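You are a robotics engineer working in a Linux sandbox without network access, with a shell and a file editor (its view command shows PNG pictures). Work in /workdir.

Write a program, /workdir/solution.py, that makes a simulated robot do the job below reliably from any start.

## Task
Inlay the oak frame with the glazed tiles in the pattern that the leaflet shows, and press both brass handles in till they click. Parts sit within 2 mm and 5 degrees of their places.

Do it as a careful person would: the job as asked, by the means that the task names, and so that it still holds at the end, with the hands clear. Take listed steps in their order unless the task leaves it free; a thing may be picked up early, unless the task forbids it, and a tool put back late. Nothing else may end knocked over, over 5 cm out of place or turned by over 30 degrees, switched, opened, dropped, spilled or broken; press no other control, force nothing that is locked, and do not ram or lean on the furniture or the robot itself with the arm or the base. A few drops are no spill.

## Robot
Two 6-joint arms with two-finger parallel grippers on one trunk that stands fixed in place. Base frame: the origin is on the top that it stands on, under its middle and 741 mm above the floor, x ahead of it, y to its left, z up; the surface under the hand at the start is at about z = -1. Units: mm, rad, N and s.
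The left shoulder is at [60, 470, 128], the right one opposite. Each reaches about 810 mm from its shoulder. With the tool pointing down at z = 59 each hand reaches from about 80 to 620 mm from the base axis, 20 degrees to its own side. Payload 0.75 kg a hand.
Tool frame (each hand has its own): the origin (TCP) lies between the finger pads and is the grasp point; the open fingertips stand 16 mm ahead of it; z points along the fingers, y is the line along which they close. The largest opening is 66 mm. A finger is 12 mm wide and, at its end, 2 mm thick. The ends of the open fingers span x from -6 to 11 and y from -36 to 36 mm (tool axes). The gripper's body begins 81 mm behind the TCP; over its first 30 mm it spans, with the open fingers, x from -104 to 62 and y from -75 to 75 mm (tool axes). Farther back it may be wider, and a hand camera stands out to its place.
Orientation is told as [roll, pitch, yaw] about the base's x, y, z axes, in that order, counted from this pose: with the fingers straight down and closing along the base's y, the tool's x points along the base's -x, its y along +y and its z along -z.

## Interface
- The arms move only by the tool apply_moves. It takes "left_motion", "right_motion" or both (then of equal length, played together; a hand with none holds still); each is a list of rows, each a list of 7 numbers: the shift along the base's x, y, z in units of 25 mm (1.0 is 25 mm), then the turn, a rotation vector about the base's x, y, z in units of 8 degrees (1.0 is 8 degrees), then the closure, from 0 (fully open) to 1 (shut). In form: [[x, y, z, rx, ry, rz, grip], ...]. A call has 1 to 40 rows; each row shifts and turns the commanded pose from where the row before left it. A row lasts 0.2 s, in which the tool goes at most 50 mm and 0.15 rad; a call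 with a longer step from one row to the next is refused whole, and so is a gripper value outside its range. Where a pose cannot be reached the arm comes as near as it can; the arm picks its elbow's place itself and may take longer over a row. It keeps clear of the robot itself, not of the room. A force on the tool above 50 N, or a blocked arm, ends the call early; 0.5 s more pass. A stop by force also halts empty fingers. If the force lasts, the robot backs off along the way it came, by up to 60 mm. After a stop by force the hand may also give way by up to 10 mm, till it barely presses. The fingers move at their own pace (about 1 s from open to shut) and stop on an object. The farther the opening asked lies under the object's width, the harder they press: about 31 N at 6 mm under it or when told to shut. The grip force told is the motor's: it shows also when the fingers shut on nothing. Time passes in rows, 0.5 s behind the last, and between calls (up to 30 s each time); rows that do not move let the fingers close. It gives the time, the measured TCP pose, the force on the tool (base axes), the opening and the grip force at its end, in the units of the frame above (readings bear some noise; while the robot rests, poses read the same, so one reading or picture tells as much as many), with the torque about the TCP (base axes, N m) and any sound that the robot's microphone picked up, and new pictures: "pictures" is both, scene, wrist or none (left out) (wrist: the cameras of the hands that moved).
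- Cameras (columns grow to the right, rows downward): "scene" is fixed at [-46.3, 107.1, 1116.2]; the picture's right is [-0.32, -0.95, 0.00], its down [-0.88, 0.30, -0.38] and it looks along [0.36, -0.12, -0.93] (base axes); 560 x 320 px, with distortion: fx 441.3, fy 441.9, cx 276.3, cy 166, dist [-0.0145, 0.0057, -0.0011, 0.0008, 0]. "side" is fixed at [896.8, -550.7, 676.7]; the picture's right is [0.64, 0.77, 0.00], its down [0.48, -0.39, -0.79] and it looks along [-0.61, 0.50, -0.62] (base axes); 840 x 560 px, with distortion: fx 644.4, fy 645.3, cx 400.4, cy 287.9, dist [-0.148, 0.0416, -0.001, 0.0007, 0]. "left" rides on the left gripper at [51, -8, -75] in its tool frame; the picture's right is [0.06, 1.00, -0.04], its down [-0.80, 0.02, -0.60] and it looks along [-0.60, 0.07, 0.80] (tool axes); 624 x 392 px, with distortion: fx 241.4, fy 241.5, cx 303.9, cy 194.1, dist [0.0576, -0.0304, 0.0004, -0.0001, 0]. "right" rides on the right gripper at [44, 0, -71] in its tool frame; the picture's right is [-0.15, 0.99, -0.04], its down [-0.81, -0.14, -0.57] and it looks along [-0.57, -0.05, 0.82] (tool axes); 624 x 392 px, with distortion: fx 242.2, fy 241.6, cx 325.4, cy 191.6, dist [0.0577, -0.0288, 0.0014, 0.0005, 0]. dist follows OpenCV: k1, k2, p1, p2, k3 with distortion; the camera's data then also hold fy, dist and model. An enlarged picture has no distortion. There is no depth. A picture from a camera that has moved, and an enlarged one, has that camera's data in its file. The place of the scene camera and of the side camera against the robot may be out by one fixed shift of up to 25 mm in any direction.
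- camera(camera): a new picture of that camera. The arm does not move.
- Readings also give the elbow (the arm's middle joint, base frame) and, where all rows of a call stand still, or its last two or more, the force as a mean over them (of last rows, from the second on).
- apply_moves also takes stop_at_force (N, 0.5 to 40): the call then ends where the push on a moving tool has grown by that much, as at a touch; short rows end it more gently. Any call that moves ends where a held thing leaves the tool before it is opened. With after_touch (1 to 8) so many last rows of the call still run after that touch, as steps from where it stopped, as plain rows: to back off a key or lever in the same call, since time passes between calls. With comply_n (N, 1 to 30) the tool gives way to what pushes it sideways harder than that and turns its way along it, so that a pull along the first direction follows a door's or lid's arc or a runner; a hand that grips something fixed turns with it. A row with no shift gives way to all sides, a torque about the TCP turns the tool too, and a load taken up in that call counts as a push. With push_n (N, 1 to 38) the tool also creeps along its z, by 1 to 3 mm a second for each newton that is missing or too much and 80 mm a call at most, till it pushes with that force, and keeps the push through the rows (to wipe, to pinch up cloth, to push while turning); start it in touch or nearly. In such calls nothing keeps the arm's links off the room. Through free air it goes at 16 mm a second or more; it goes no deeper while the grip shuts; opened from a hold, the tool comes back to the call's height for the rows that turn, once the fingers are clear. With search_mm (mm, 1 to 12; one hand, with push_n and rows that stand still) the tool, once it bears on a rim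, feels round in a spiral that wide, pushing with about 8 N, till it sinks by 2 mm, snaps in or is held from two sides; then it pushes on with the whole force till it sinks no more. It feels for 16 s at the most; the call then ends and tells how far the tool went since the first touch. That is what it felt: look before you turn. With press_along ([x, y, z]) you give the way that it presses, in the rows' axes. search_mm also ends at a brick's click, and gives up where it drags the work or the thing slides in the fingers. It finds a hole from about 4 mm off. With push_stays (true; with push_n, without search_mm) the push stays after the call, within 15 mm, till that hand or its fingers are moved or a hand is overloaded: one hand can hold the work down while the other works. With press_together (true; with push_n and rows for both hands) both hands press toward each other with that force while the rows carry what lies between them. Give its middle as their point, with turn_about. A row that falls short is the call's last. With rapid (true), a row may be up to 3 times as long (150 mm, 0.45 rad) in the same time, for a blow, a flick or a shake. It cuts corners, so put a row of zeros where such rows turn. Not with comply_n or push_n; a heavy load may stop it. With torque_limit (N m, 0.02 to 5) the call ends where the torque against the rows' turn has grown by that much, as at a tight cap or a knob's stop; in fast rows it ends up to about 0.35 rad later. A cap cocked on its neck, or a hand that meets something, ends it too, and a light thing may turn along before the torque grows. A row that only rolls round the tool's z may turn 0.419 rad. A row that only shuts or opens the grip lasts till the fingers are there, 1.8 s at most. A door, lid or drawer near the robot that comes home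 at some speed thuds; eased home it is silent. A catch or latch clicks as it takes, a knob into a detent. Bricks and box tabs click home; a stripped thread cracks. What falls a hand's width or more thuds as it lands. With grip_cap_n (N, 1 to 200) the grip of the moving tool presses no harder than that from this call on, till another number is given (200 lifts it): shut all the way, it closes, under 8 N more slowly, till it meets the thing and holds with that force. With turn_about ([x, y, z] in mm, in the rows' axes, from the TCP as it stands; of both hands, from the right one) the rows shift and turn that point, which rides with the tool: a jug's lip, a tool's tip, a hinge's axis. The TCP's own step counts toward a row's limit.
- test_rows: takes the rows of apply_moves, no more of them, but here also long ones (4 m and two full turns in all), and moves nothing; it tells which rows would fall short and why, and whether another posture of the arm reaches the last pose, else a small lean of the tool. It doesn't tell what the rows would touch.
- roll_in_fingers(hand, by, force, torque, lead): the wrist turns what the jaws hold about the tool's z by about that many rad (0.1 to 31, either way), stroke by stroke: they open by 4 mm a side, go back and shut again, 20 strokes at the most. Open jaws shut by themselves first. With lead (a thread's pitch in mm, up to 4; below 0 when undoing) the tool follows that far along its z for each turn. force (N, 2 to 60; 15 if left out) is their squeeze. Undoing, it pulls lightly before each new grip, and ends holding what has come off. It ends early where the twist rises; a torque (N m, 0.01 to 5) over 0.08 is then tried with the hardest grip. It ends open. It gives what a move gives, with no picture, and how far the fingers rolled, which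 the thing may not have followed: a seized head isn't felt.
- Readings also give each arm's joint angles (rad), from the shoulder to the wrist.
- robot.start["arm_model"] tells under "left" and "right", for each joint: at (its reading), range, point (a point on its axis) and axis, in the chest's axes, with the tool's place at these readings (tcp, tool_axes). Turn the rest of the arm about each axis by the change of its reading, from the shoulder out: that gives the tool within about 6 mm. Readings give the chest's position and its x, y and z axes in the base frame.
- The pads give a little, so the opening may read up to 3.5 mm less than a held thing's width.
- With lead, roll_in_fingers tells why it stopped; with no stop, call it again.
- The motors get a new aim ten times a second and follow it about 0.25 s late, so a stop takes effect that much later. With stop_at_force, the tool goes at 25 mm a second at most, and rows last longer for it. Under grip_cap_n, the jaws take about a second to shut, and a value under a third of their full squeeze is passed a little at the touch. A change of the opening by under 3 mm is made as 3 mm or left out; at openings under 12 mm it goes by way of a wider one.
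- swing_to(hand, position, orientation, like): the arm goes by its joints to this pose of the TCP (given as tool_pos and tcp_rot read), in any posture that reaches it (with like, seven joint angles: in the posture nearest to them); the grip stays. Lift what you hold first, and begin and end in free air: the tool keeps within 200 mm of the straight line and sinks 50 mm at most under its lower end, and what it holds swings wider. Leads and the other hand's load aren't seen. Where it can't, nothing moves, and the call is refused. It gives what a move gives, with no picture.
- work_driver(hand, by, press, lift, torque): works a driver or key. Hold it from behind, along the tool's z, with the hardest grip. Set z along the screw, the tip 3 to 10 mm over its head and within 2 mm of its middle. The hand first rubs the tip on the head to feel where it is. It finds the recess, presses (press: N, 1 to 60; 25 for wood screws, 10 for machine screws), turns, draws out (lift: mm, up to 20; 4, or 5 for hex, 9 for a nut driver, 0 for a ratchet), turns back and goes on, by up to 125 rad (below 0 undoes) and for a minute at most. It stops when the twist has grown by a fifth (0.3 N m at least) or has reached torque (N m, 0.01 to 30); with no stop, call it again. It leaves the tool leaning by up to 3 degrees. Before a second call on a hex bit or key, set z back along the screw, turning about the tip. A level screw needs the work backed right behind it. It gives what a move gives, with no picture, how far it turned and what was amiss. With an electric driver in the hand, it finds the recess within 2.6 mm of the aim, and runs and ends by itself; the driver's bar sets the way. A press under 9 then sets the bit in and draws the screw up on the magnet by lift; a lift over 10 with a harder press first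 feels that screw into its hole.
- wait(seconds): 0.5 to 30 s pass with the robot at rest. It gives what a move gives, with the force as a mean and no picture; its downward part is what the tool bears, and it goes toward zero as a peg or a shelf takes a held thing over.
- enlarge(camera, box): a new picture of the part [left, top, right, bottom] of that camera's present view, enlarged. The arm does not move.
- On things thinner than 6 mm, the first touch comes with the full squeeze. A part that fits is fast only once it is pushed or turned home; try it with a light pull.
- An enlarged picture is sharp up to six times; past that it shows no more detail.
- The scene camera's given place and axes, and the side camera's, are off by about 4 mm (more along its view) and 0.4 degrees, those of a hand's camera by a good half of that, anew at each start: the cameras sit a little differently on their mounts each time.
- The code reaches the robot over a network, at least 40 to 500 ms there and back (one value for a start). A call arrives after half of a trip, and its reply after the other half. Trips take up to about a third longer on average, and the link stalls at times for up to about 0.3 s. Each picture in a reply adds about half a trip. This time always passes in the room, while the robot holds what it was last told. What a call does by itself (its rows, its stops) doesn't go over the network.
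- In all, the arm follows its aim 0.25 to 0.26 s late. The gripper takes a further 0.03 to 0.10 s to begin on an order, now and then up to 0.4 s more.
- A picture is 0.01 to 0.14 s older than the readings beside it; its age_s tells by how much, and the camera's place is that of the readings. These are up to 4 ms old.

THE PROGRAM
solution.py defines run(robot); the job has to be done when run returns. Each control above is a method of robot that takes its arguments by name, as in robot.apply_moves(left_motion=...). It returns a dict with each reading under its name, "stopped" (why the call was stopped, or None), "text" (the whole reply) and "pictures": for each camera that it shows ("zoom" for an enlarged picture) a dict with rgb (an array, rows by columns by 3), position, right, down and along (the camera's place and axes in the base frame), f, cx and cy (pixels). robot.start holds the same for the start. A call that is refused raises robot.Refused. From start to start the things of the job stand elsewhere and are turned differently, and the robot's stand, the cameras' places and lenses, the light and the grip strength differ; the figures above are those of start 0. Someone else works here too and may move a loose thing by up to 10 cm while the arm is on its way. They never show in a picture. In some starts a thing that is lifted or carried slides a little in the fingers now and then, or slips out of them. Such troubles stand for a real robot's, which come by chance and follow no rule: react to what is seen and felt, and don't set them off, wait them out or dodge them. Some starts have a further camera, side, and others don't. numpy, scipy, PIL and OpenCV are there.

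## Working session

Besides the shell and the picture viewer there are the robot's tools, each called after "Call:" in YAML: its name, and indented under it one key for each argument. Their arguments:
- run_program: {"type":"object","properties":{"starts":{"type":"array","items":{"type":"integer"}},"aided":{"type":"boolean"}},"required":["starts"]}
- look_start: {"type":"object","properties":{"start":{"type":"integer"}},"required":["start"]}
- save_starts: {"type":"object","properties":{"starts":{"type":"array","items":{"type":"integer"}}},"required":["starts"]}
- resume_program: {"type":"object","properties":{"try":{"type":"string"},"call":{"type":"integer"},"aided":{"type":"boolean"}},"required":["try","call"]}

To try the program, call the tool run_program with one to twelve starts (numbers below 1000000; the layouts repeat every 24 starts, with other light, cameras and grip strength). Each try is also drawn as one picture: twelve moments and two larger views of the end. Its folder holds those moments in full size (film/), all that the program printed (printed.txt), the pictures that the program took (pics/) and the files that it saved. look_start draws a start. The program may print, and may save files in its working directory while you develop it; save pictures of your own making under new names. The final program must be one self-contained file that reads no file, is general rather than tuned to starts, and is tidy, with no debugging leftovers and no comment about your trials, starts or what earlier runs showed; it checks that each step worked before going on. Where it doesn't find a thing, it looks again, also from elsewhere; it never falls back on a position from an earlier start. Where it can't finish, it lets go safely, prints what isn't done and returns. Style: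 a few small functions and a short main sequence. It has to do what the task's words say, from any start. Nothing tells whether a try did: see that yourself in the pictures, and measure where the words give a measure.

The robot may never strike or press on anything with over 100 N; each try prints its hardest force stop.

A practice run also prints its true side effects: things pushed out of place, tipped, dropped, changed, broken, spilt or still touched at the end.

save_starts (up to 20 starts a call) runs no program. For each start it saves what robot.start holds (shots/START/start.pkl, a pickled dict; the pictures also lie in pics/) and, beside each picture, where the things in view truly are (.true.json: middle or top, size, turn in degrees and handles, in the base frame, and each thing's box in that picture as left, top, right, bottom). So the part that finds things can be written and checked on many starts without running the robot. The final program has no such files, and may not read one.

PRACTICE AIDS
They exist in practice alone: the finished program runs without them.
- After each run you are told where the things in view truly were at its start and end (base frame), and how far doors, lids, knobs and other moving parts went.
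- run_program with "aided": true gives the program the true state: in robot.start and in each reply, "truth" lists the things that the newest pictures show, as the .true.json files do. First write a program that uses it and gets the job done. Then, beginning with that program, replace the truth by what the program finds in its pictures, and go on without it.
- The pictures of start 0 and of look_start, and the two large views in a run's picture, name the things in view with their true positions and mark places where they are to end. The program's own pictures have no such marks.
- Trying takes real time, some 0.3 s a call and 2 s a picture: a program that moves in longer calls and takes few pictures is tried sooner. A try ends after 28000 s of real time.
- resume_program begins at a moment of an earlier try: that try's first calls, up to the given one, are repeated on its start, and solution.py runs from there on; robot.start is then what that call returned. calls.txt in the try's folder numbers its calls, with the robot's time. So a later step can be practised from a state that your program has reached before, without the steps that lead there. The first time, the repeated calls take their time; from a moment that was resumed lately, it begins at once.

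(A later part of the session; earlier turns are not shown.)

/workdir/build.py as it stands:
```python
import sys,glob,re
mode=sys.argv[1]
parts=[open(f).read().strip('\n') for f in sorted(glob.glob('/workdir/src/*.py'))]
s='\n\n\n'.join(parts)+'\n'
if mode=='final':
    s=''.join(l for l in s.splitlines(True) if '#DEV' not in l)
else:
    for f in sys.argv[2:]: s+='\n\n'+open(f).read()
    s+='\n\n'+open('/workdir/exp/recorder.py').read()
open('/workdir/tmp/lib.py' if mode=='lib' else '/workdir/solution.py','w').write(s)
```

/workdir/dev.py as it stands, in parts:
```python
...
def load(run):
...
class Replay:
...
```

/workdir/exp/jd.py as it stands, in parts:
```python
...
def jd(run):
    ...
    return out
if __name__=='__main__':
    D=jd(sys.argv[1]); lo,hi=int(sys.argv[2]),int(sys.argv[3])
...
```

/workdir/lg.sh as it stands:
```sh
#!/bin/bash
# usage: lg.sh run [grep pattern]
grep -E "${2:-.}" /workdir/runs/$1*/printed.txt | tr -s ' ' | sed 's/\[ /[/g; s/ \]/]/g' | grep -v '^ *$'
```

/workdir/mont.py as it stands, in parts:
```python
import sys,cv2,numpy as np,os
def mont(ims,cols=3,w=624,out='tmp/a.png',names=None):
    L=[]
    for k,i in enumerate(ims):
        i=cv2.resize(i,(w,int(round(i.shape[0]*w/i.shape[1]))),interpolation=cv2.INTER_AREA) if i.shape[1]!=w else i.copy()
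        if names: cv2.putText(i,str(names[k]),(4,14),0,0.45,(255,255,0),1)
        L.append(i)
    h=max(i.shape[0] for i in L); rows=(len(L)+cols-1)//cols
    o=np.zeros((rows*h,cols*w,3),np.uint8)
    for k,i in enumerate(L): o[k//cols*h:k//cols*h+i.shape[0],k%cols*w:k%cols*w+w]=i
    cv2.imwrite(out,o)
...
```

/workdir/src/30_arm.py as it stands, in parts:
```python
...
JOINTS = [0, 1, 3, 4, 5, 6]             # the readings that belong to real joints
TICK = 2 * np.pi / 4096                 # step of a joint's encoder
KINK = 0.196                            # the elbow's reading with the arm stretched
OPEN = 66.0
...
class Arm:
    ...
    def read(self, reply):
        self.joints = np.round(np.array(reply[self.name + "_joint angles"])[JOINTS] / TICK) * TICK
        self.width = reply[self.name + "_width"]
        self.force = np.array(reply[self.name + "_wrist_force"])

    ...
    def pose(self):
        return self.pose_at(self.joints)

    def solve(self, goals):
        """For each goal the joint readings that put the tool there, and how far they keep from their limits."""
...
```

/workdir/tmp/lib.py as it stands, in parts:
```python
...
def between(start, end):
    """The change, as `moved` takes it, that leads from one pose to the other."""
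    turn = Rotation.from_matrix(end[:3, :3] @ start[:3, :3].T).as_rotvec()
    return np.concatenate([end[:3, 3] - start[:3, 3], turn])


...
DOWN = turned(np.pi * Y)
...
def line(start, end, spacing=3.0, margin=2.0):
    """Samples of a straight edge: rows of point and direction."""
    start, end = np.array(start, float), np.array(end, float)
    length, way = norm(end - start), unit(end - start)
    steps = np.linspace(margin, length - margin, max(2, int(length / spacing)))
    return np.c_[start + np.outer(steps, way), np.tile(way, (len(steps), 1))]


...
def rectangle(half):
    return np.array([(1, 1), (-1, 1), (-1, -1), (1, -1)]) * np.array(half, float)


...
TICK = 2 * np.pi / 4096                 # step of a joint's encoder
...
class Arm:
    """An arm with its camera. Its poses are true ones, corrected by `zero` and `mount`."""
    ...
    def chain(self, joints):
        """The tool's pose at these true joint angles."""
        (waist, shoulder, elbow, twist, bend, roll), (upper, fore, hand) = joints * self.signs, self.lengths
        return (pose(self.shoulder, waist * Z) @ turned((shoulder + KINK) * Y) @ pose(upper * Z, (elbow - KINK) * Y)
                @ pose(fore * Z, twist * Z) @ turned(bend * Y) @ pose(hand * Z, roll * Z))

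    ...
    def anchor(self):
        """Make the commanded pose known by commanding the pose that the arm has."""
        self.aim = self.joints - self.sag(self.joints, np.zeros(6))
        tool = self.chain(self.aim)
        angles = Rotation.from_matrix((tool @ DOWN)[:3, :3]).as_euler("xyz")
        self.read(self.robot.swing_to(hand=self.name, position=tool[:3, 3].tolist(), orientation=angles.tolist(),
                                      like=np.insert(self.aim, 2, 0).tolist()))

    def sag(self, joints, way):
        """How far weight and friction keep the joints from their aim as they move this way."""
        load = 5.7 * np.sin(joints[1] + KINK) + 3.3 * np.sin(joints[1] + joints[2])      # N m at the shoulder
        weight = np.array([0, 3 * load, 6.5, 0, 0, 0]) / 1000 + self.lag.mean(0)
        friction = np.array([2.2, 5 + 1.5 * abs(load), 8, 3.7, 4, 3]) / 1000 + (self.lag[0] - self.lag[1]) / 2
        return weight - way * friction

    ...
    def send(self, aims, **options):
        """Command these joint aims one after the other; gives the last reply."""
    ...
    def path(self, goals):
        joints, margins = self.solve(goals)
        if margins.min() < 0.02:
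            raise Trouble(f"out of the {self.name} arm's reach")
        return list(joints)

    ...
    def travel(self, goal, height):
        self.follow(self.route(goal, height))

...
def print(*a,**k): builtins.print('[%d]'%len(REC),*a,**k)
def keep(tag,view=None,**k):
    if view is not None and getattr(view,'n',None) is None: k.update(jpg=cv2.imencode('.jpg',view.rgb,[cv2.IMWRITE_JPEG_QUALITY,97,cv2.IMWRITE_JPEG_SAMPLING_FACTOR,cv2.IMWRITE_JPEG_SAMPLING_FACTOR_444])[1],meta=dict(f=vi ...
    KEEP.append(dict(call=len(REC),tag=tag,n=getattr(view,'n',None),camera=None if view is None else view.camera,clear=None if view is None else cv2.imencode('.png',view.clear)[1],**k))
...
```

View /workdir/start0/pics/000_side.png

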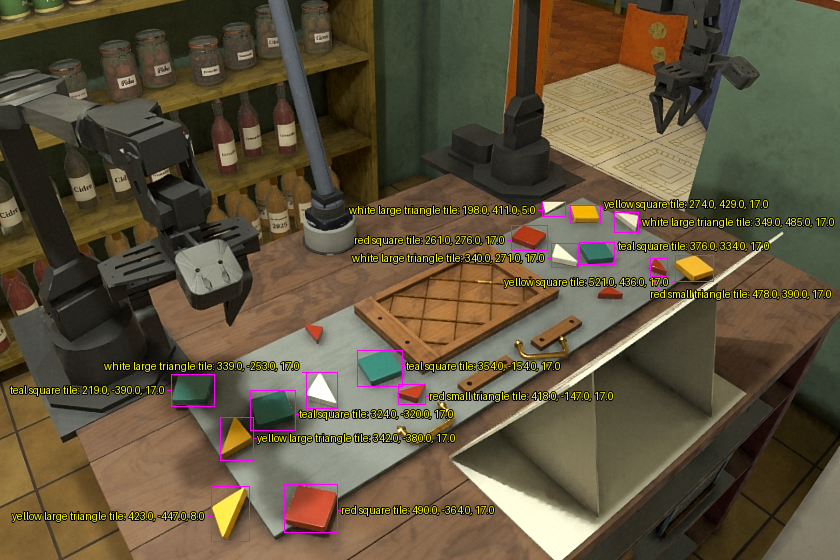

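```bash
cd /workdir && cat > exp/jd2.py <<'E'
import sys; sys.path.insert(0,"/workdir"); sys.path.insert(0,"/workdir/exp")
from jd import *
for run in sys.argv[1:]:
    D=jd(run)
    for h in('left','right'):
        d=[x for x in D if x['h']==h]
        ik=np.array([x['ik'] for x in d]); raw=np.array([x['raw'] for x in d])
        print(run,h,len(d),'ik-raw mean',((ik-raw)*1000).mean(0),'std',((ik-raw)*1000).std(0))
        print('   grid ik',abs(np.exp(2j*np.pi*ik/TICK).mean(0)),'raw',abs(np.exp(2j*np.pi*raw/TICK).mean(0)))
    st,rec,K,view=load(run)
    for n,kw,r in rec[66:74]:
        if n=='apply_moves': print(r['right_tool_pos'],r['right_tcp_rot'],r['right_joint angles'], r['left_tool_pos'],r['left_tcp_rot'],r['left_joint angles'])
E
python3 exp/jd2.py 013_start31 013_start24
```

```text
013_start31 left 225 ik-raw mean [-0.08 -0.03  0.08  0.56 -0.31  0.29] std [0.72 1.08 1.7  1.15 1.52 1.35]
   grid ik [0.08 0.07 0.04 0.12 0.03 0.06] raw [0.14 0.11 0.04 0.02 0.07 0.02]
013_start31 right 524 ik-raw mean [-0.11 -0.54  0.22  0.36 -0.13  0.55] std [0.67 0.84 1.16 1.05 1.18 1.17]
   grid ik [0.05 0.02 0.03 0.04 0.07 0.03] raw [0.02 0.05 0.09 0.03 0.07 0.02]
[431.3, -560.9, 33.5] [-0.016, 0.019, 0.131] [-0.229, 0.267, 0.0, 1.899, -0.026, 0.99, -0.346] [193.3, 680.8, 199.5] [-0.024, -0.005, 0.993] [-1.026, -0.36, 0.0, 2.033, 0.024, 1.464, -0.037]
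[431.3, -560.8, 20.6] [-0.016, 0.019, 0.133] [-0.229, 0.291, 0.0, 1.915, -0.026, 0.949, -0.346] [193.3, 680.8, 199.5] [-0.024, -0.005, 0.993] [-1.026, -0.36, 0.0, 2.033, 0.024, 1.464, -0.037]
[429.8, -561.1, 20.7] [-0.016, 0.026, 0.131] [-0.229, 0.291, 0.0, 1.915, -0.03, 0.955, -0.344] [193.3, 680.8, 199.5] [-0.024, -0.005, 0.993] [-1.026, -0.36, 0.0, 2.033, 0.024, 1.464, -0.037]
[430.2, -561.9, 20.6] [-0.023, 0.024, 0.131] [-0.227, 0.291, 0.0, 1.915, -0.037, 0.951, -0.337] [193.3, 680.8, 199.5] [-0.024, -0.005, 0.993] [-1.026, -0.36, 0.0, 2.033, 0.024, 1.464, -0.037]
[430.3, -561.8, 20.6] [-0.023, 0.025, 0.134] [-0.227, 0.291, 0.0, 1.915, -0.037, 0.951, -0.342] [193.3, 680.8, 199.5] [-0.024, -0.005, 0.993] [-1.026, -0.36, 0.0, 2.033, 0.024, 1.464, -0.037]
[430.7, -560.9, 49.4] [-0.023, 0.023, 0.136] [-0.225, 0.237, 0.0, 1.883, -0.033, 1.035, -0.346] [193.3, 680.8, 199.5] [-0.024, -0.005, 0.993] [-1.026, -0.36, 0.0, 2.033, 0.024, 1.464, -0.037]
[390.8, -397.3, 111.9] [-0.019, 0.007, 0.412] [0.229, 0.01, 0.0, 1.957, -0.021, 1.178, -0.176] [193.3, 680.8, 199.5] [-0.024, -0.005, 0.993] [-1.026, -0.36, 0.0, 2.033, 0.024, 1.464, -0.037]
013_start24 left 145 ik-raw mean [-0.09 -0.25  0.28  0.19 -0.44  0.67] std [0.77 0.77 0.99 0.99 1.19 1.27]
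   grid ik [0.15 0.07 0.02 0.08 0.11 0.06] raw [0.19 0.05 0.01 0.07 0.12 0.16]
013_start24 right 367 ik-raw mean [-0.03 -0.18  0.44  0.03 -0.72  0.79] std [0.72 0.8  1.19 1.04 1.19 1.07]
   grid ik [0.11 0.01 0.03 0.   0.03 0.06] raw [0.02 0.11 0.11 0.04 0.01 0.05]
[492.1, -364.0, 47.3] [0.033, 0.029, 0.721] [0.234, 0.44, 0.0, 1.569, 0.017, 1.175, -0.496] [183.4, 685.0, 198.4] [0.035, 0.0, 1.004] [-1.021, -0.361, 0.0, 2.039, -0.037, 1.466, -0.014]
[491.7, -363.8, 32.2] [0.028, 0.017, 0.726] [0.234, 0.454, 0.0, 1.602, 0.017, 1.115, -0.499] [183.4, 685.0, 198.4] [0.035, 0.0, 1.004] [-1.021, -0.361, 0.0, 2.039, -0.037, 1.466, -0.014]
[492.3, -363.2, 31.7] [0.028, 0.014, 0.721] [0.234, 0.454, 0.0, 1.602, 0.019, 1.112, -0.496] [183.4, 685.0, 198.4] [0.035, 0.0, 1.004] [-1.021, -0.361, 0.0, 2.039, -0.037, 1.466, -0.014]
[492.3, -363.0, 31.7] [0.03, 0.014, 0.721] [0.234, 0.454, 0.0, 1.602, 0.021, 1.112, -0.497] [183.4, 685.0, 198.4] [0.035, 0.0, 1.004] [-1.021, -0.361, 0.0, 2.039, -0.037, 1.466, -0.014]
[490.8, -363.8, 63.7] [0.026, 0.012, 0.724] [0.234, 0.401, 0.0, 1.571, 0.019, 1.192, -0.499] [183.4, 685.0, 198.4] [0.035, 0.0, 1.004] [-1.021, -0.361, 0.0, 2.039, -0.037, 1.466, -0.014]
[318.7, -3.9, 61.0] [0.012, 0.035, 0.825] [1.056, 0.726, 0.0, 1.019, 0.021, 1.428, 0.227] [183.4, 685.0, 198.4] [0.035, 0.0, 1.004] [-1.021, -0.361, 0.0, 2.039, -0.037, 1.466, -0.014]
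[318.9, -3.7, 60.1] [0.012, 0.035, 0.825] [1.056, 0.728, 0.0, 1.019, 0.021, 1.426, 0.227] [314.8, 214.6, 166.8] [0.007, -0.75, -1.592] [0.436, -0.169, 0.0, 2.154, 0.84, 0.986, -1.576]
```

```bash
cd /workdir && cat > exp/jd2.py <<'E'
import sys; sys.path.insert(0,"/workdir"); sys.path.insert(0,"/workdir/exp")
from jd import *
np.set_printoptions(precision=3)
for run in sys.argv[1:]:
    D=jd(run)
    for h in('left','right'):
        d=[x for x in D if x['h']==h]
        ik=np.array([x['ik'] for x in d]); raw=np.array([x['raw'] for x in d])
        ps=np.arange(0.00112,0.003,2e-7)
        for nm,q in(('raw',raw),('ik',ik)):
            out=[]
            for j in range(6):
                u=np.unique(q[:,j].round(3)) if nm=='raw' else q[:,j]
                s=np.array([abs(np.exp(2j*np.pi*u/p).mean()) for p in ps]); out.append('%.4f:%.2f'%(ps[s.argmax()]*1000,s.max()))
            print(run,h,nm,*out)
E
python3 exp/jd2.py 013_start31 013_start24
```

```text
013_start31 left raw 1.7452:0.54 2.3418:0.54 2.3416:0.54 2.3420:0.57 2.3418:0.53 2.3418:0.51
013_start31 left ik 2.1376:0.20 2.8276:0.18 1.2512:0.21 2.3344:0.20 1.6500:0.18 1.2078:0.21
013_start31 right raw 1.7454:0.57 2.3414:0.52 2.3416:0.54 1.7454:0.58 2.3418:0.54 2.3418:0.53
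013_start31 right ik 1.8782:0.11 2.8380:0.15 1.8068:0.14 2.4218:0.12 1.6182:0.14 1.1352:0.15
013_start24 left raw 2.3418:0.53 2.3418:0.59 2.3420:0.53 2.3340:0.53 2.3422:0.54 2.3418:0.60
013_start24 left ik 2.4460:0.30 1.8326:0.26 2.5490:0.23 2.4726:0.20 1.7974:0.24 1.2294:0.28
013_start24 right raw 1.7452:0.54 1.7452:0.55 2.3418:0.56 2.3410:0.54 2.3410:0.56 2.3416:0.55
013_start24 right ik 2.2418:0.19 2.8542:0.16 2.9314:0.16 1.8420:0.16 1.1988:0.20 1.5874:0.17
```

```bash
cd /workdir && python3 - <<'E'
import re
s=open('src/30_arm.py').read()
s=s.replace('''TICK = 2 * np.pi / 4096                 # step of a joint's encoder
''','''TICK = 0.001 #DEV
''')
s=s.replace('''        self.joints = np.round(np.array(reply[self.name + "_joint angles"])[JOINTS] / TICK) * TICK
''','''        """Take the joint angles from the tool's pose, which is told more finely than they are."""
        turn = Rotation.from_euler("xyz", reply[self.name + "_tcp_rot"]).as_rotvec()
        self.joints = self.solve(pose(reply[self.name + "_tool_pos"], turn) @ DOWN)[0][0] + self.zero
''')
open('src/30_arm.py','w').write(s)
E
cat > exp/jd3.py <<'E'
import sys; sys.path.insert(0,"/workdir"); sys.path.insert(0,"/workdir/exp")
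from jd import *
def scatter(xs,ys,cols,xr,yr,w=330,h=250,title=''):
    im=np.full((h,w,3),255,np.uint8)
    X_=lambda x:int((x-xr[0])/(xr[1]-xr[0])*w); Y_=lambda y:int(h-(y-yr[0])/(yr[1]-yr[0])*h)
    for y in range(-100,100,5): cv2.line(im,(0,Y_(y)),(w,Y_(y)),(0,0,0) if y==0 else (220,220,220))
    cv2.line(im,(X_(0),0),(X_(0),h),(0,0,0))
    for x,y,c in zip(xs,ys,cols): cv2.circle(im,(X_(x),Y_(y)),2,c,-1)
    cv2.putText(im,title,(3,12),0,.45,(0,0,0)); cv2.rectangle(im,(0,0),(w-1,h-1),(0,0,0)); return im
if __name__=='__main__':
  rows=[]
  for run in sys.argv[1:]:
    D=jd(run)
    for h in('right',):
        d=[x for x in D if x['h']==h]
        mv=np.array([x['q1']-x['q0'] for x in d])*1000; res=np.array([x['a1']-x['q1'] for x in d])*1000
        cols=[(0,0,255) if x['n']<=2 else (255,100,0) for x in d]
        rows.append(np.vstack([scatter(np.arcsinh(mv[:,j]/1.5),res[:,j],cols,(-7,7),(-45,25) if j in(1,2) else (-20,20),420,200,'%s %s j%d'%(run,h,j)) for j in range(6)]))
  cv2.imwrite('tmp/a.png',np.hstack(rows))
E
python3 exp/jd3.py 013_start31 013_start24 013_start35
```

```text
(no output)
```

View /workdir/tmp/a.png

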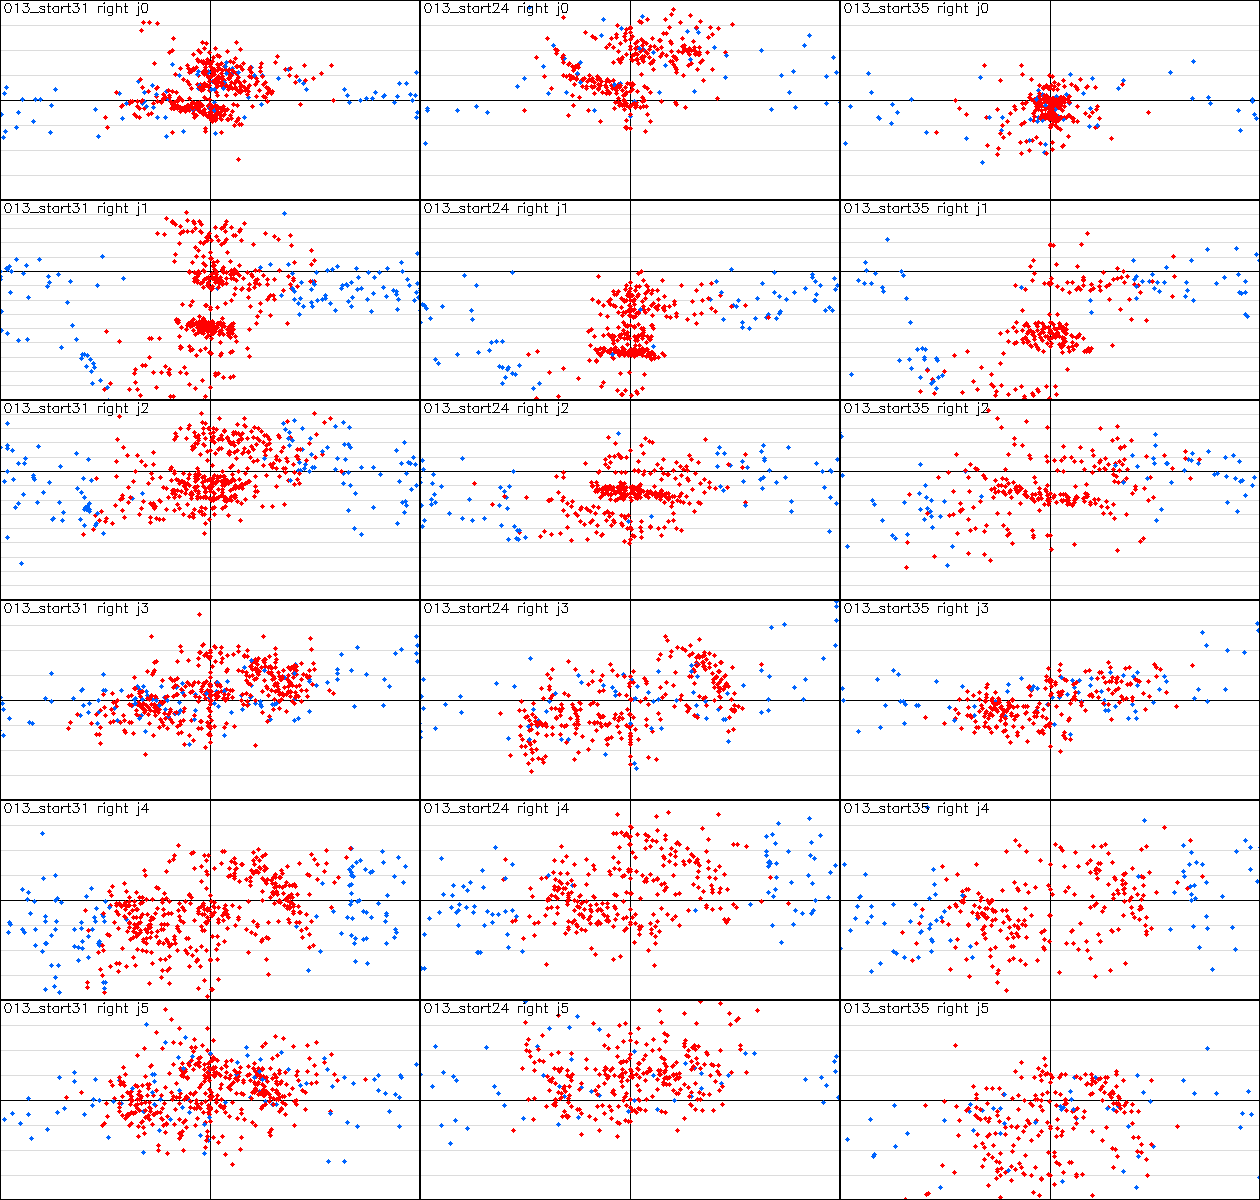

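```bash
cd /workdir && cat > exp/jd4.py <<'E'
import sys; sys.path.insert(0,"/workdir"); sys.path.insert(0,"/workdir/exp")
from jd3 import *
rows=[]
for run in sys.argv[1:]:
    D=jd(run); st,rec,K,view=load(run)
    print([i+1 for i,r in enumerate(rec) if r[0]=='swing_to' and r[1]['hand']=='right'],len(rec))
    d=[x for x in D if x['h']=='right']
    mv=np.array([x['q1']-x['q0'] for x in d])*1000; res=np.array([x['a1']-x['q1'] for x in d])*1000
    rows.append(np.vstack([scatter([x['i'] for x in d],res[:,j],[(0,0,255) if m>1 else (255,100,0) if m<-1 else (170,170,170) for m in mv[:,j]],(0,len(rec)),(-45,25) if j in(1,2) else (-20,20),640,200,'%s j%d'%(run,j)) for j in range(6)]))
cv2.imwrite('tmp/a.png',np.hstack(rows))
E
python3 exp/jd4.py 013_start31 013_start24
```

```text
[8, 75] 1245
[8] 940
```

View /workdir/tmp/a.png

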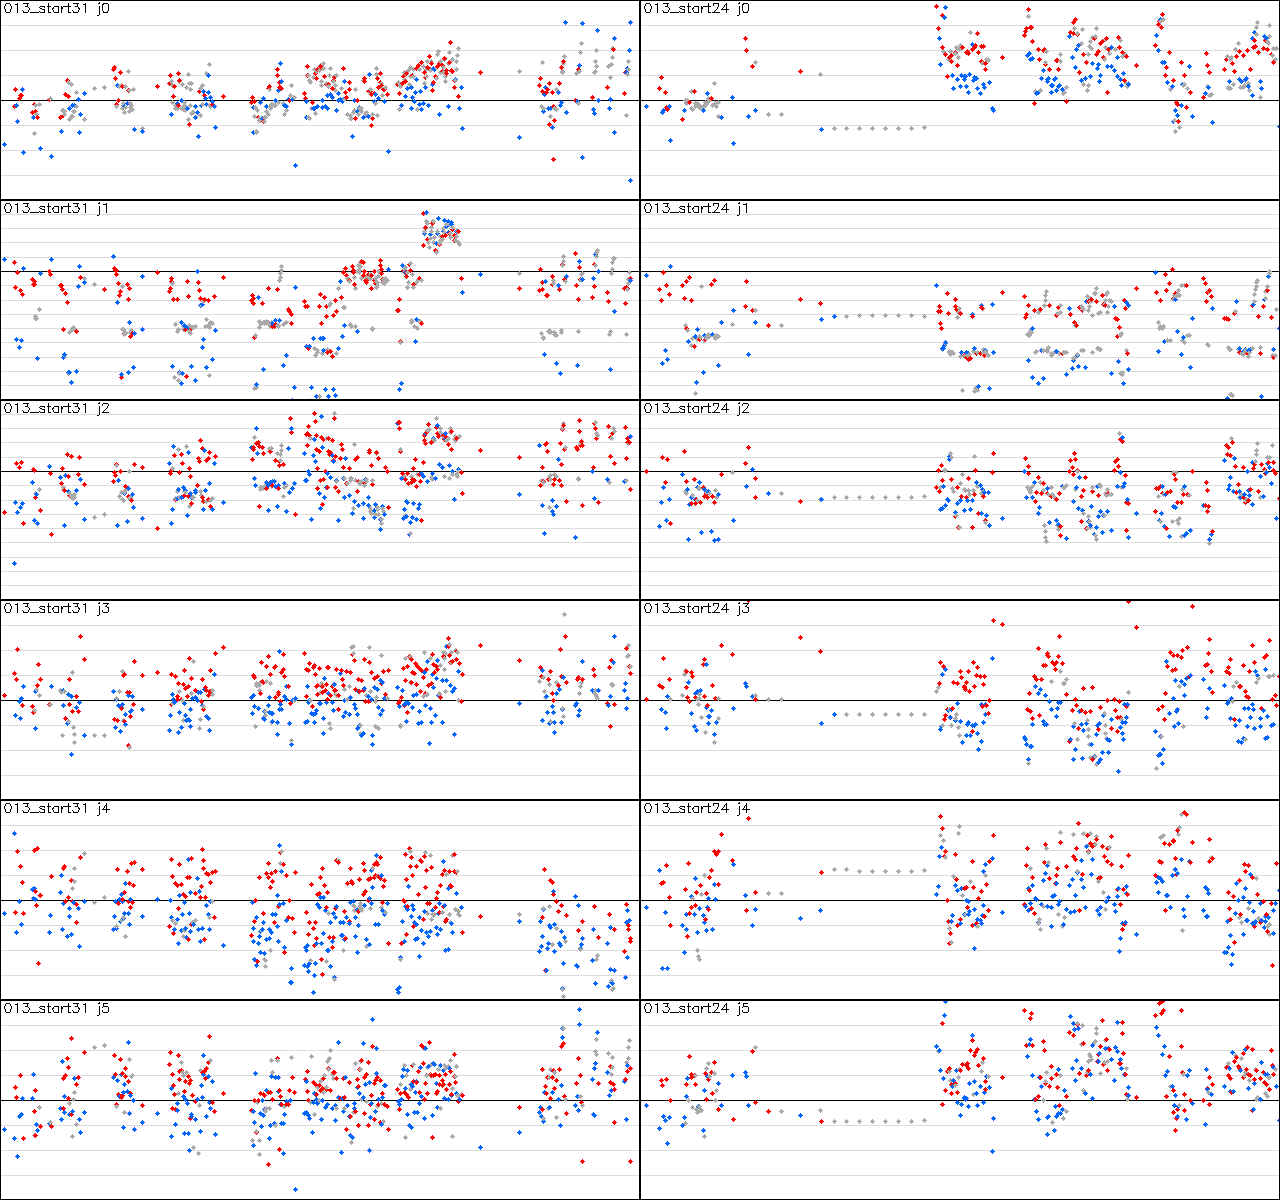

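```bash
cd /workdir && cat > exp/jd4.py <<'E'
import sys; sys.path.insert(0,"/workdir"); sys.path.insert(0,"/workdir/exp")
from jd3 import *
rows=[]
for run in sys.argv[1:]:
    D=jd(run); st,rec,K,view=load(run); R=Replay(run); a={h:Arm(R,h) for h in('left','right')}['right']
    d=[x for x in D if x['h']=='right']
    res=np.array([between(a.chain(x['q1']-a.sag(x['q1'],np.tanh((x['q1']-x['q0'])*1000))),a.chain(x['a1']))*[1,1,1,1000,1000,1000] for x in d])
    rows.append(np.vstack([scatter([x['i'] for x in d],res[:,j],[(0,0,255) if x['n']>2 else (255,100,0) for x in d],(0,len(rec)),(-20,20),640,150,'%s %d'%(run,j)) for j in range(6)]))
cv2.imwrite('tmp/a.png',np.hstack(rows))
E
python3 exp/jd4.py 013_start31 013_start24; sed -n 60,72p runs/013_start24/calls.txt | cut -c1-400
```

```text
60 89.0 s enlarge
61 89.1 s enlarge
62 89.2 s enlarge
63 108.8 s apply_moves
64 108.8 s enlarge
65 110.5 s apply_moves
66 110.5 s enlarge
67 111.3 s apply_moves
68 112.7 s apply_moves
69 113.5 s apply_moves
70 114.7 s apply_moves
71 116.2 s apply_moves
72 116.3 s enlarge
```

View /workdir/tmp/a.png

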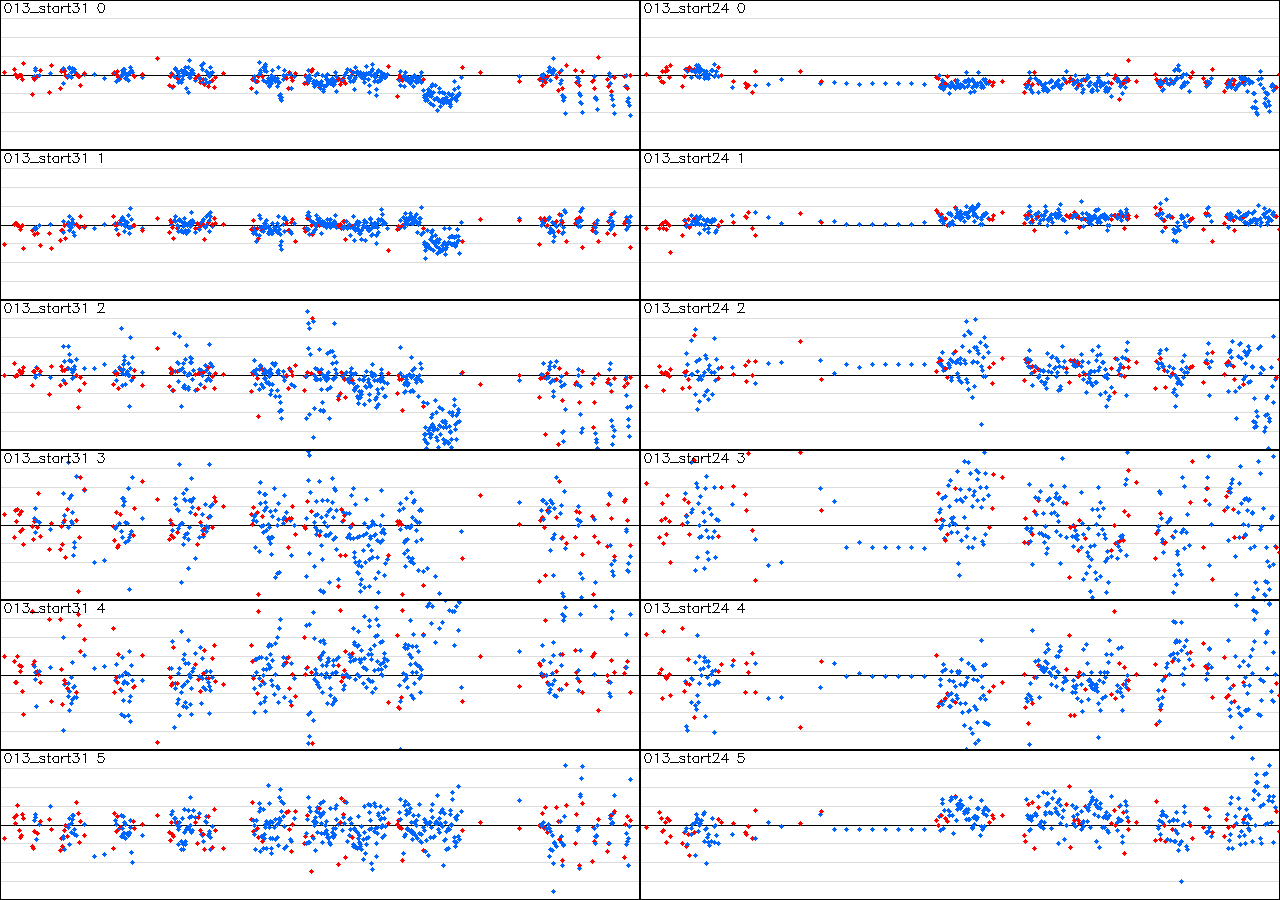

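```bash
cd /workdir && ./lg.sh 013_start24 TROUBLE | head -3; cat > exp/jd5.py <<'E'
import sys; sys.path.insert(0,"/workdir"); sys.path.insert(0,"/workdir/exp")
from jd3 import *
rows=[]
for run,lo,hi in (('013_start31',76,800),('013_start35',0,400)):
  D=jd(run)
  for h in('right','left'):
    d=[x for x in D if x['h']==h and lo<x['i']<hi and x['n']==1]
    mv=np.array([x['q1']-x['q0'] for x in d])*1000; pull=np.array([x['a1']-x['q0']+x['w'] for x in d])*1000; pre=np.array([x['a0']-x['q0']+x['w'] for x in d])*1000
    rows.append(np.vstack([scatter(pull[:,j],mv[:,j],[(0,0,255) if p>1 else (255,100,0) if p<-1 else (0,170,0) for p in pre[:,j]],(-30,30),(-20,20),330,220,'%s %s j%d'%(run,h,j)) for j in range(6)]))
cv2.imwrite('tmp/a.png',np.hstack(rows))
E
python3 exp/jd5.py
```

```text
[133] TROUBLE the left arm was stopped: stopped in row 8 (left hand): the held thing left the tool; the commanded pose is now the measured one
[166] TROUBLE no red square was found
[187] TROUBLE no red square was found
```

View /workdir/tmp/a.png

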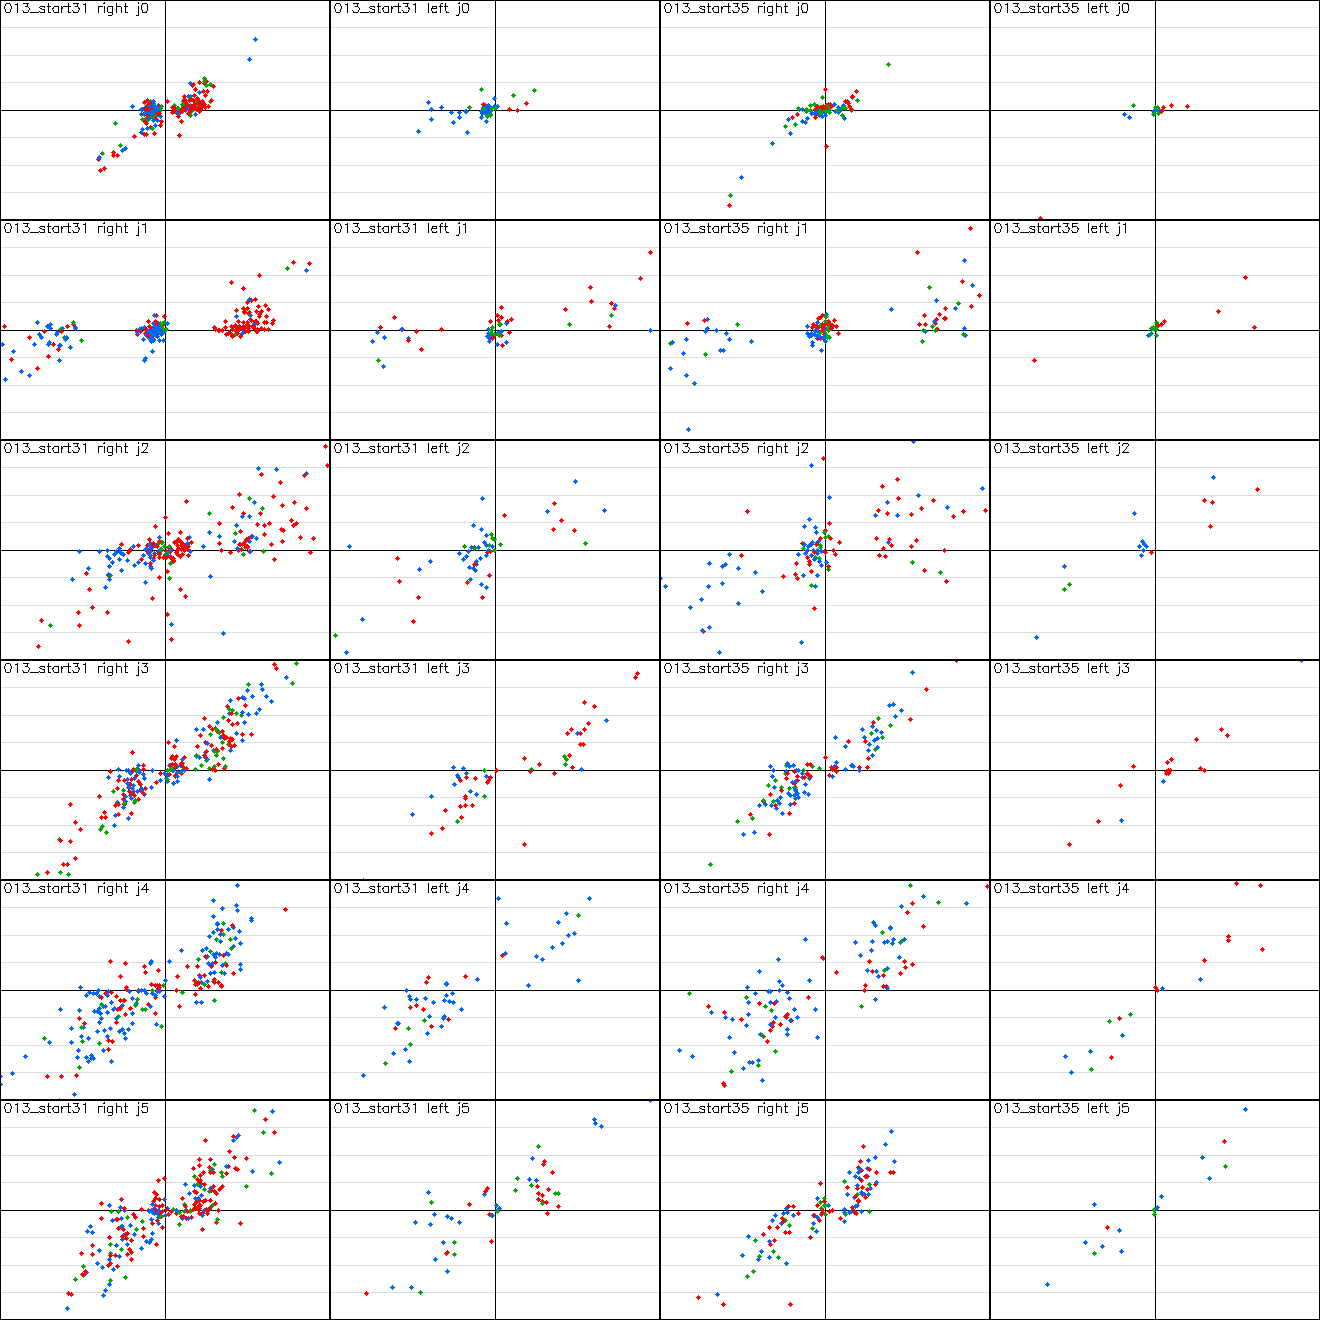

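```bash
cd /workdir && cat > exp/jd6.py <<'E'
import sys; sys.path.insert(0,"/workdir"); sys.path.insert(0,"/workdir/exp")
from jd3 import *
for run,lo,hi in (('013_start31',76,700),('013_start35',0,400)):
    D=jd(run);h='right'; R=Replay(run); a={h:Arm(R,h) for h in('left','right')}['right']
    d=[x for x in D if x['h']==h and lo<x['i']<hi and x['n']==1]
    mv=np.array([x['q1']-x['q0'] for x in d])*1000; pull=np.array([x['a1']-x['q0']+x['w'] for x in d])*1000
    res=np.array([mv[:,j]-np.polyval(np.polyfit(pull[:,j],mv[:,j],3),pull[:,j]) for j in range(6)])
    print(res.std(1)); print(np.corrcoef(res)); print('lag1',[round(np.corrcoef(r[1:],r[:-1])[0,1],2) for r in res])
    for x in d[20:44]:
        print(x['i'],'cmd',(between(a.chain(x['a0']),a.chain(x['a1']))*[1,1,1,1e3,1e3,1e3]).round(1),'moved',(between(a.chain(x['q0']),a.chain(x['q1']))*[1,1,1,1e3,1e3,1e3]).round(1),'pull',((x['a1']-x['q0']+x['w'])*1000).round(0),'mv',((x['q1']-x['q0'])*1000).round(1)) if run[-1]=='5' else 0
E
python3 exp/jd6.py | tr -s ' '
```

```text
[1.74 2.39 4.23 2.81 4.43 3.43]
[[ 1. 0.16 -0.01 -0.39 0.11 0.51]
 [ 0.16 1. -0.51 -0.05 0.34 0.07]
 [-0.01 -0.51 1. 0.1 -0.68 0.02]
 [-0.39 -0.05 0.1 1. -0.02 -0.59]
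 [ 0.11 0.34 -0.68 -0.02 1. -0.11]
 [ 0.51 0.07 0.02 -0.59 -0.11 1. ]]
lag1 [np.float64(0.06), np.float64(0.03), np.float64(0.09), np.float64(0.08), np.float64(0.25), np.float64(0.08)]
[1.02 3.31 5.91 2.48 5.33 3.01]
[[ 1. -0.16 -0.08 -0.32 -0.07 0.46]
 [-0.16 1. -0.67 0.14 0.49 -0.13]
 [-0.08 -0.67 1. -0.1 -0.8 -0.02]
 [-0.32 0.14 -0.1 1. 0.09 -0.53]
 [-0.07 0.49 -0.8 0.09 1. -0.07]
 [ 0.46 -0.13 -0.02 -0.53 -0.07 1. ]]
lag1 [np.float64(0.16), np.float64(0.13), np.float64(0.13), np.float64(0.09), np.float64(0.23), np.float64(0.1)]
108 cmd [-1.9 -1.1 0.7 -5.3 10.1 0.6] moved [-0.5 -0.9 0.2 -4.9 1.7 3.6] pull [ 0. -2. -3. -7. 11. 0.] mv [ 0.7 -0.3 0.6 -4.3 3.6 -0.7]
114 cmd [-0.3 2.1 13.7 23.4 -1.9 8.3] moved [-1.6 -1.3 -4.5 -4.2 7.1 3.5] pull [-2. -1. -0. 11. -1. -7.] mv [-0.3 -1.5 16.7 5.9 -8.6 -4.2]
115 cmd [ 0.2 0.1 -8.1 -15.4 -1.6 -7. ] moved [ 1.1 0.4 1.8 0.7 -6.3 -7.1] pull [ 2. 19. -29. -6. 14. 8.] mv [ 1. 0.7 -6.6 -7.9 3. 9. ]
116 cmd [ 0.9 -0.5 -1. -0.1 4.2 3.8] moved [ 0. 1.4 1.9 4.2 -1.5 1.5] pull [ -3. 20. -22. 8. 11. -9.] mv [ 0.7 1.8 -9. 0.5 2.7 -1. ]
119 cmd [ 1.3 -0.8 15.9 64. -0.8 4.6] moved [ 0.6 -0.5 0.9 39.4 14.5 10.1] pull [-15. -53. 79. 38. -73. -26.] mv [-12.2 -34.7 68.3 36.8 -64.2 -25.6]
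123 cmd [ 0.4 3.6 14.7 33.9 -5.9 4.2] moved [-0.3 2.5 0.6 9.7 -0.3 -0. ] pull [ 1. -1. -4. 8. -10. -6.] mv [ 1.1 2.3 -4.6 3.5 -6.7 0.6]
124 cmd [ -0.4 -2.2 -0.8 -11.9 1.4 1.8] moved [-0.4 -0.5 0.4 -4.2 1.5 2.4] pull [-1. -3. 1. 1. 9. -8.] mv [ 0.1 0.7 -3.5 0.5 7.3 -2.5]
136 cmd [ 1. 3.5 -9.1 -27.8 12.6 -3.7] moved [ 1.2 2. -1.5 -7.1 4.8 -9. ] pull [ 5. 25. -22. -5. 14. 12.] mv [ 2.3 12.7 -14.8 -3.3 8.7 14.3]
137 cmd [-1.7 -1.5 4.4 7.3 6.2 4.8] moved [-1.1 -0.8 -0.4 -2. 5.6 6.8] pull [ -2. -0. -2. 9. 14. -15.] mv [-0.8 0.5 0.9 2.6 5.2 -8.3]
139 cmd [ 2.2 1.3 8.9 7.6 -2.2 -4.1] moved [-2. -1.1 0.3 -8.2 10.7 1.8] pull [ 1. -0. -3. 6. 14. 1.] mv [ 0.7 0.9 -2.6 0.5 15.2 0.8]
140 cmd [ 2.2 0.8 0.4 3.5 -10.6 1.2] moved [ 0.4 0.4 0.5 0.7 -1.9 -1.3] pull [ 0. -1. -2. 1. -10. -0.] mv [ 0.4 -0.4 -1.4 -1. -0.3 2.2]
141 cmd [-2.5 -0.7 2.2 5.9 -6.7 -4.9] moved [ 1.4 0.8 0.2 3.2 -3. -8.5] pull [ 3. -16. 16. 2. -21. 5.] mv [-1. 0.9 -2.2 0.4 -4.2 6.8]
142 cmd [-0.8 0.1 0.2 0.5 -1.3 10.6] moved [-1.3 0.4 -0.7 4.2 -5.8 9. ] pull [ 6. -18. 20. 1. -16. -11.] mv [ 3.3 -3.8 9. 0.1 -11.4 -7.5]
148 cmd [ 1.2 1.4 19.1 32.5 -10.8 3.2] moved [-0.4 -1.3 -1. -5. 7.8 2.2] pull [ -4. -25. 16. 2. -8. -3.] mv [-2.2 1.1 0.7 5.8 5.6 -4.9]
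149 cmd [-0.7 0. 0.4 -0.7 -2.1 -3.1] moved [-0.4 -0.2 0.7 -0. -0. -3. ] pull [ 0. -28. 17. -7. -14. 8.] mv [ 0.6 -2.2 1.8 -0.3 0.5 3.6]
150 cmd [ 1. 1.4 -7.9 -10.7 1.2 5.3] moved [ 2.1 1.5 2. 7.8 -10.6 -0.2] pull [ -0. -3. -3. -9. -10. -1.] mv [-0. -1. -4. -7. -6.2 0.8]
151 cmd [-2.5 -1.6 1. -8.4 12.7 -0.7] moved [-1.8 -0.2 0.3 -1.4 8.5 0.5] pull [-0. -2. -3. 7. 13. -2.] mv [ 0.2 0. -1.4 7.4 5.9 -0.9]
154 cmd [ 1.8 0.8 6.4 16.4 -27.5 -1.1] moved [ 2.6 -2.2 -1.4 -2.8 -16.9 -2.4] pull [ 4. -24. 21. -21. -18. 6.] mv [ 0.2 -9.6 23.4 -17.3 -17.4 4.5]
155 cmd [ -0.7 0.6 -14. -24.8 8.6 10.1] moved [-0.5 1.1 1.4 -2.1 -2.1 3.7] pull [ 5. 20. -22. -4. 10. -8.] mv [ 2.4 5.3 -14.7 -2.6 10.5 -1.5]
159 cmd [ 1.4 3. 13.8 17.6 -20.1 1.8] moved [ 2.5 -0.4 0.1 -3.5 -10.6 -5.1] pull [ 0. 0. -7. -15. -3. 7.] mv [ -0.3 2.5 -4.8 -11.8 1.8 6. ]
162 cmd [-1.5 1.1 -0.4 6.5 8.1 -6. ] moved [ -0.1 0.8 0.2 4.9 -0.8 -10.7] pull [ 1. -2. -1. 6. -9. 7.] mv [ 0.7 -1. 1.6 -0.1 -5. 11.6]
163 cmd [-0.2 0.3 0.5 0.8 0.1 9. ] moved [ 0.2 2. 4.4 6.3 -0.8 4.5] pull [ -0. -1. -4. 8. -3. -14.] mv [ 0.3 1.3 -16.8 2.2 9.1 -4.8]
164 cmd [ -0.1 -1.6 6.6 11.6 -16.8 -2.5] moved [-1.1 -2.6 -2.5 -0.7 -0.7 4.9] pull [ 3. -32. 47. -7. -34. -2.] mv [ 0.2 -13.8 34.4 -0.6 -20.4 -3.9]
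165 cmd [-0.6 0.2 0. -0.1 -0.8 -2.8] moved [ 0.9 -0. 0.2 -0.7 -7.7 -0.7] pull [ 4. -18. 12. -8. -14. 7.] mv [ 1.2 -0.6 0.8 -7.8 -2.3 2.9]
```

```bash
cd /workdir && cat > exp/e_fine.py <<'E'
def run(robot):
    arms=[Arm(robot,'left'),Arm(robot,'right')]; arm=arms[1]
    arm.anchor(); out={}
    for mode in 'ABCDE':
        arm.travel(pose((320,-100,120),0.5*Z)@DOWN,0); arm.anchor(); log=[]
        for k in range(44):
            aim=arm.aim+(0.002 if k<16 else -0.002)*np.array([.5,1.3,-1,1,1,1])
            if mode=='A': r=arm.send([aim])
            if mode=='B': r=arm.send([aim]*3)
            if mode=='D': r=arm.send([aim],stop_at_force=35)
            if mode=='E': r=arm.send(list(np.linspace(arm.aim,aim,5)[1:]))
            if mode=='C':
                arm.aim=aim; tool=arm.chain(aim)
                r=robot.swing_to(hand=arm.name, position=tool[:3, 3].tolist(), orientation=Rotation.from_matrix((tool @ DOWN)[:3, :3]).as_euler("xyz").tolist(), like=np.insert(aim, 2, 0).tolist()); arm.read(r)
            log.append((aim,arm.joints,float(r['text'].split('t: ')[1].split()[0])))
        out[mode]=log; print(mode,(log[-1][2]-log[0][2])/43)
    keep('fine',out=out)
E
python3 build.py dev exp/e_fine.py
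```

```text
(no output)
```

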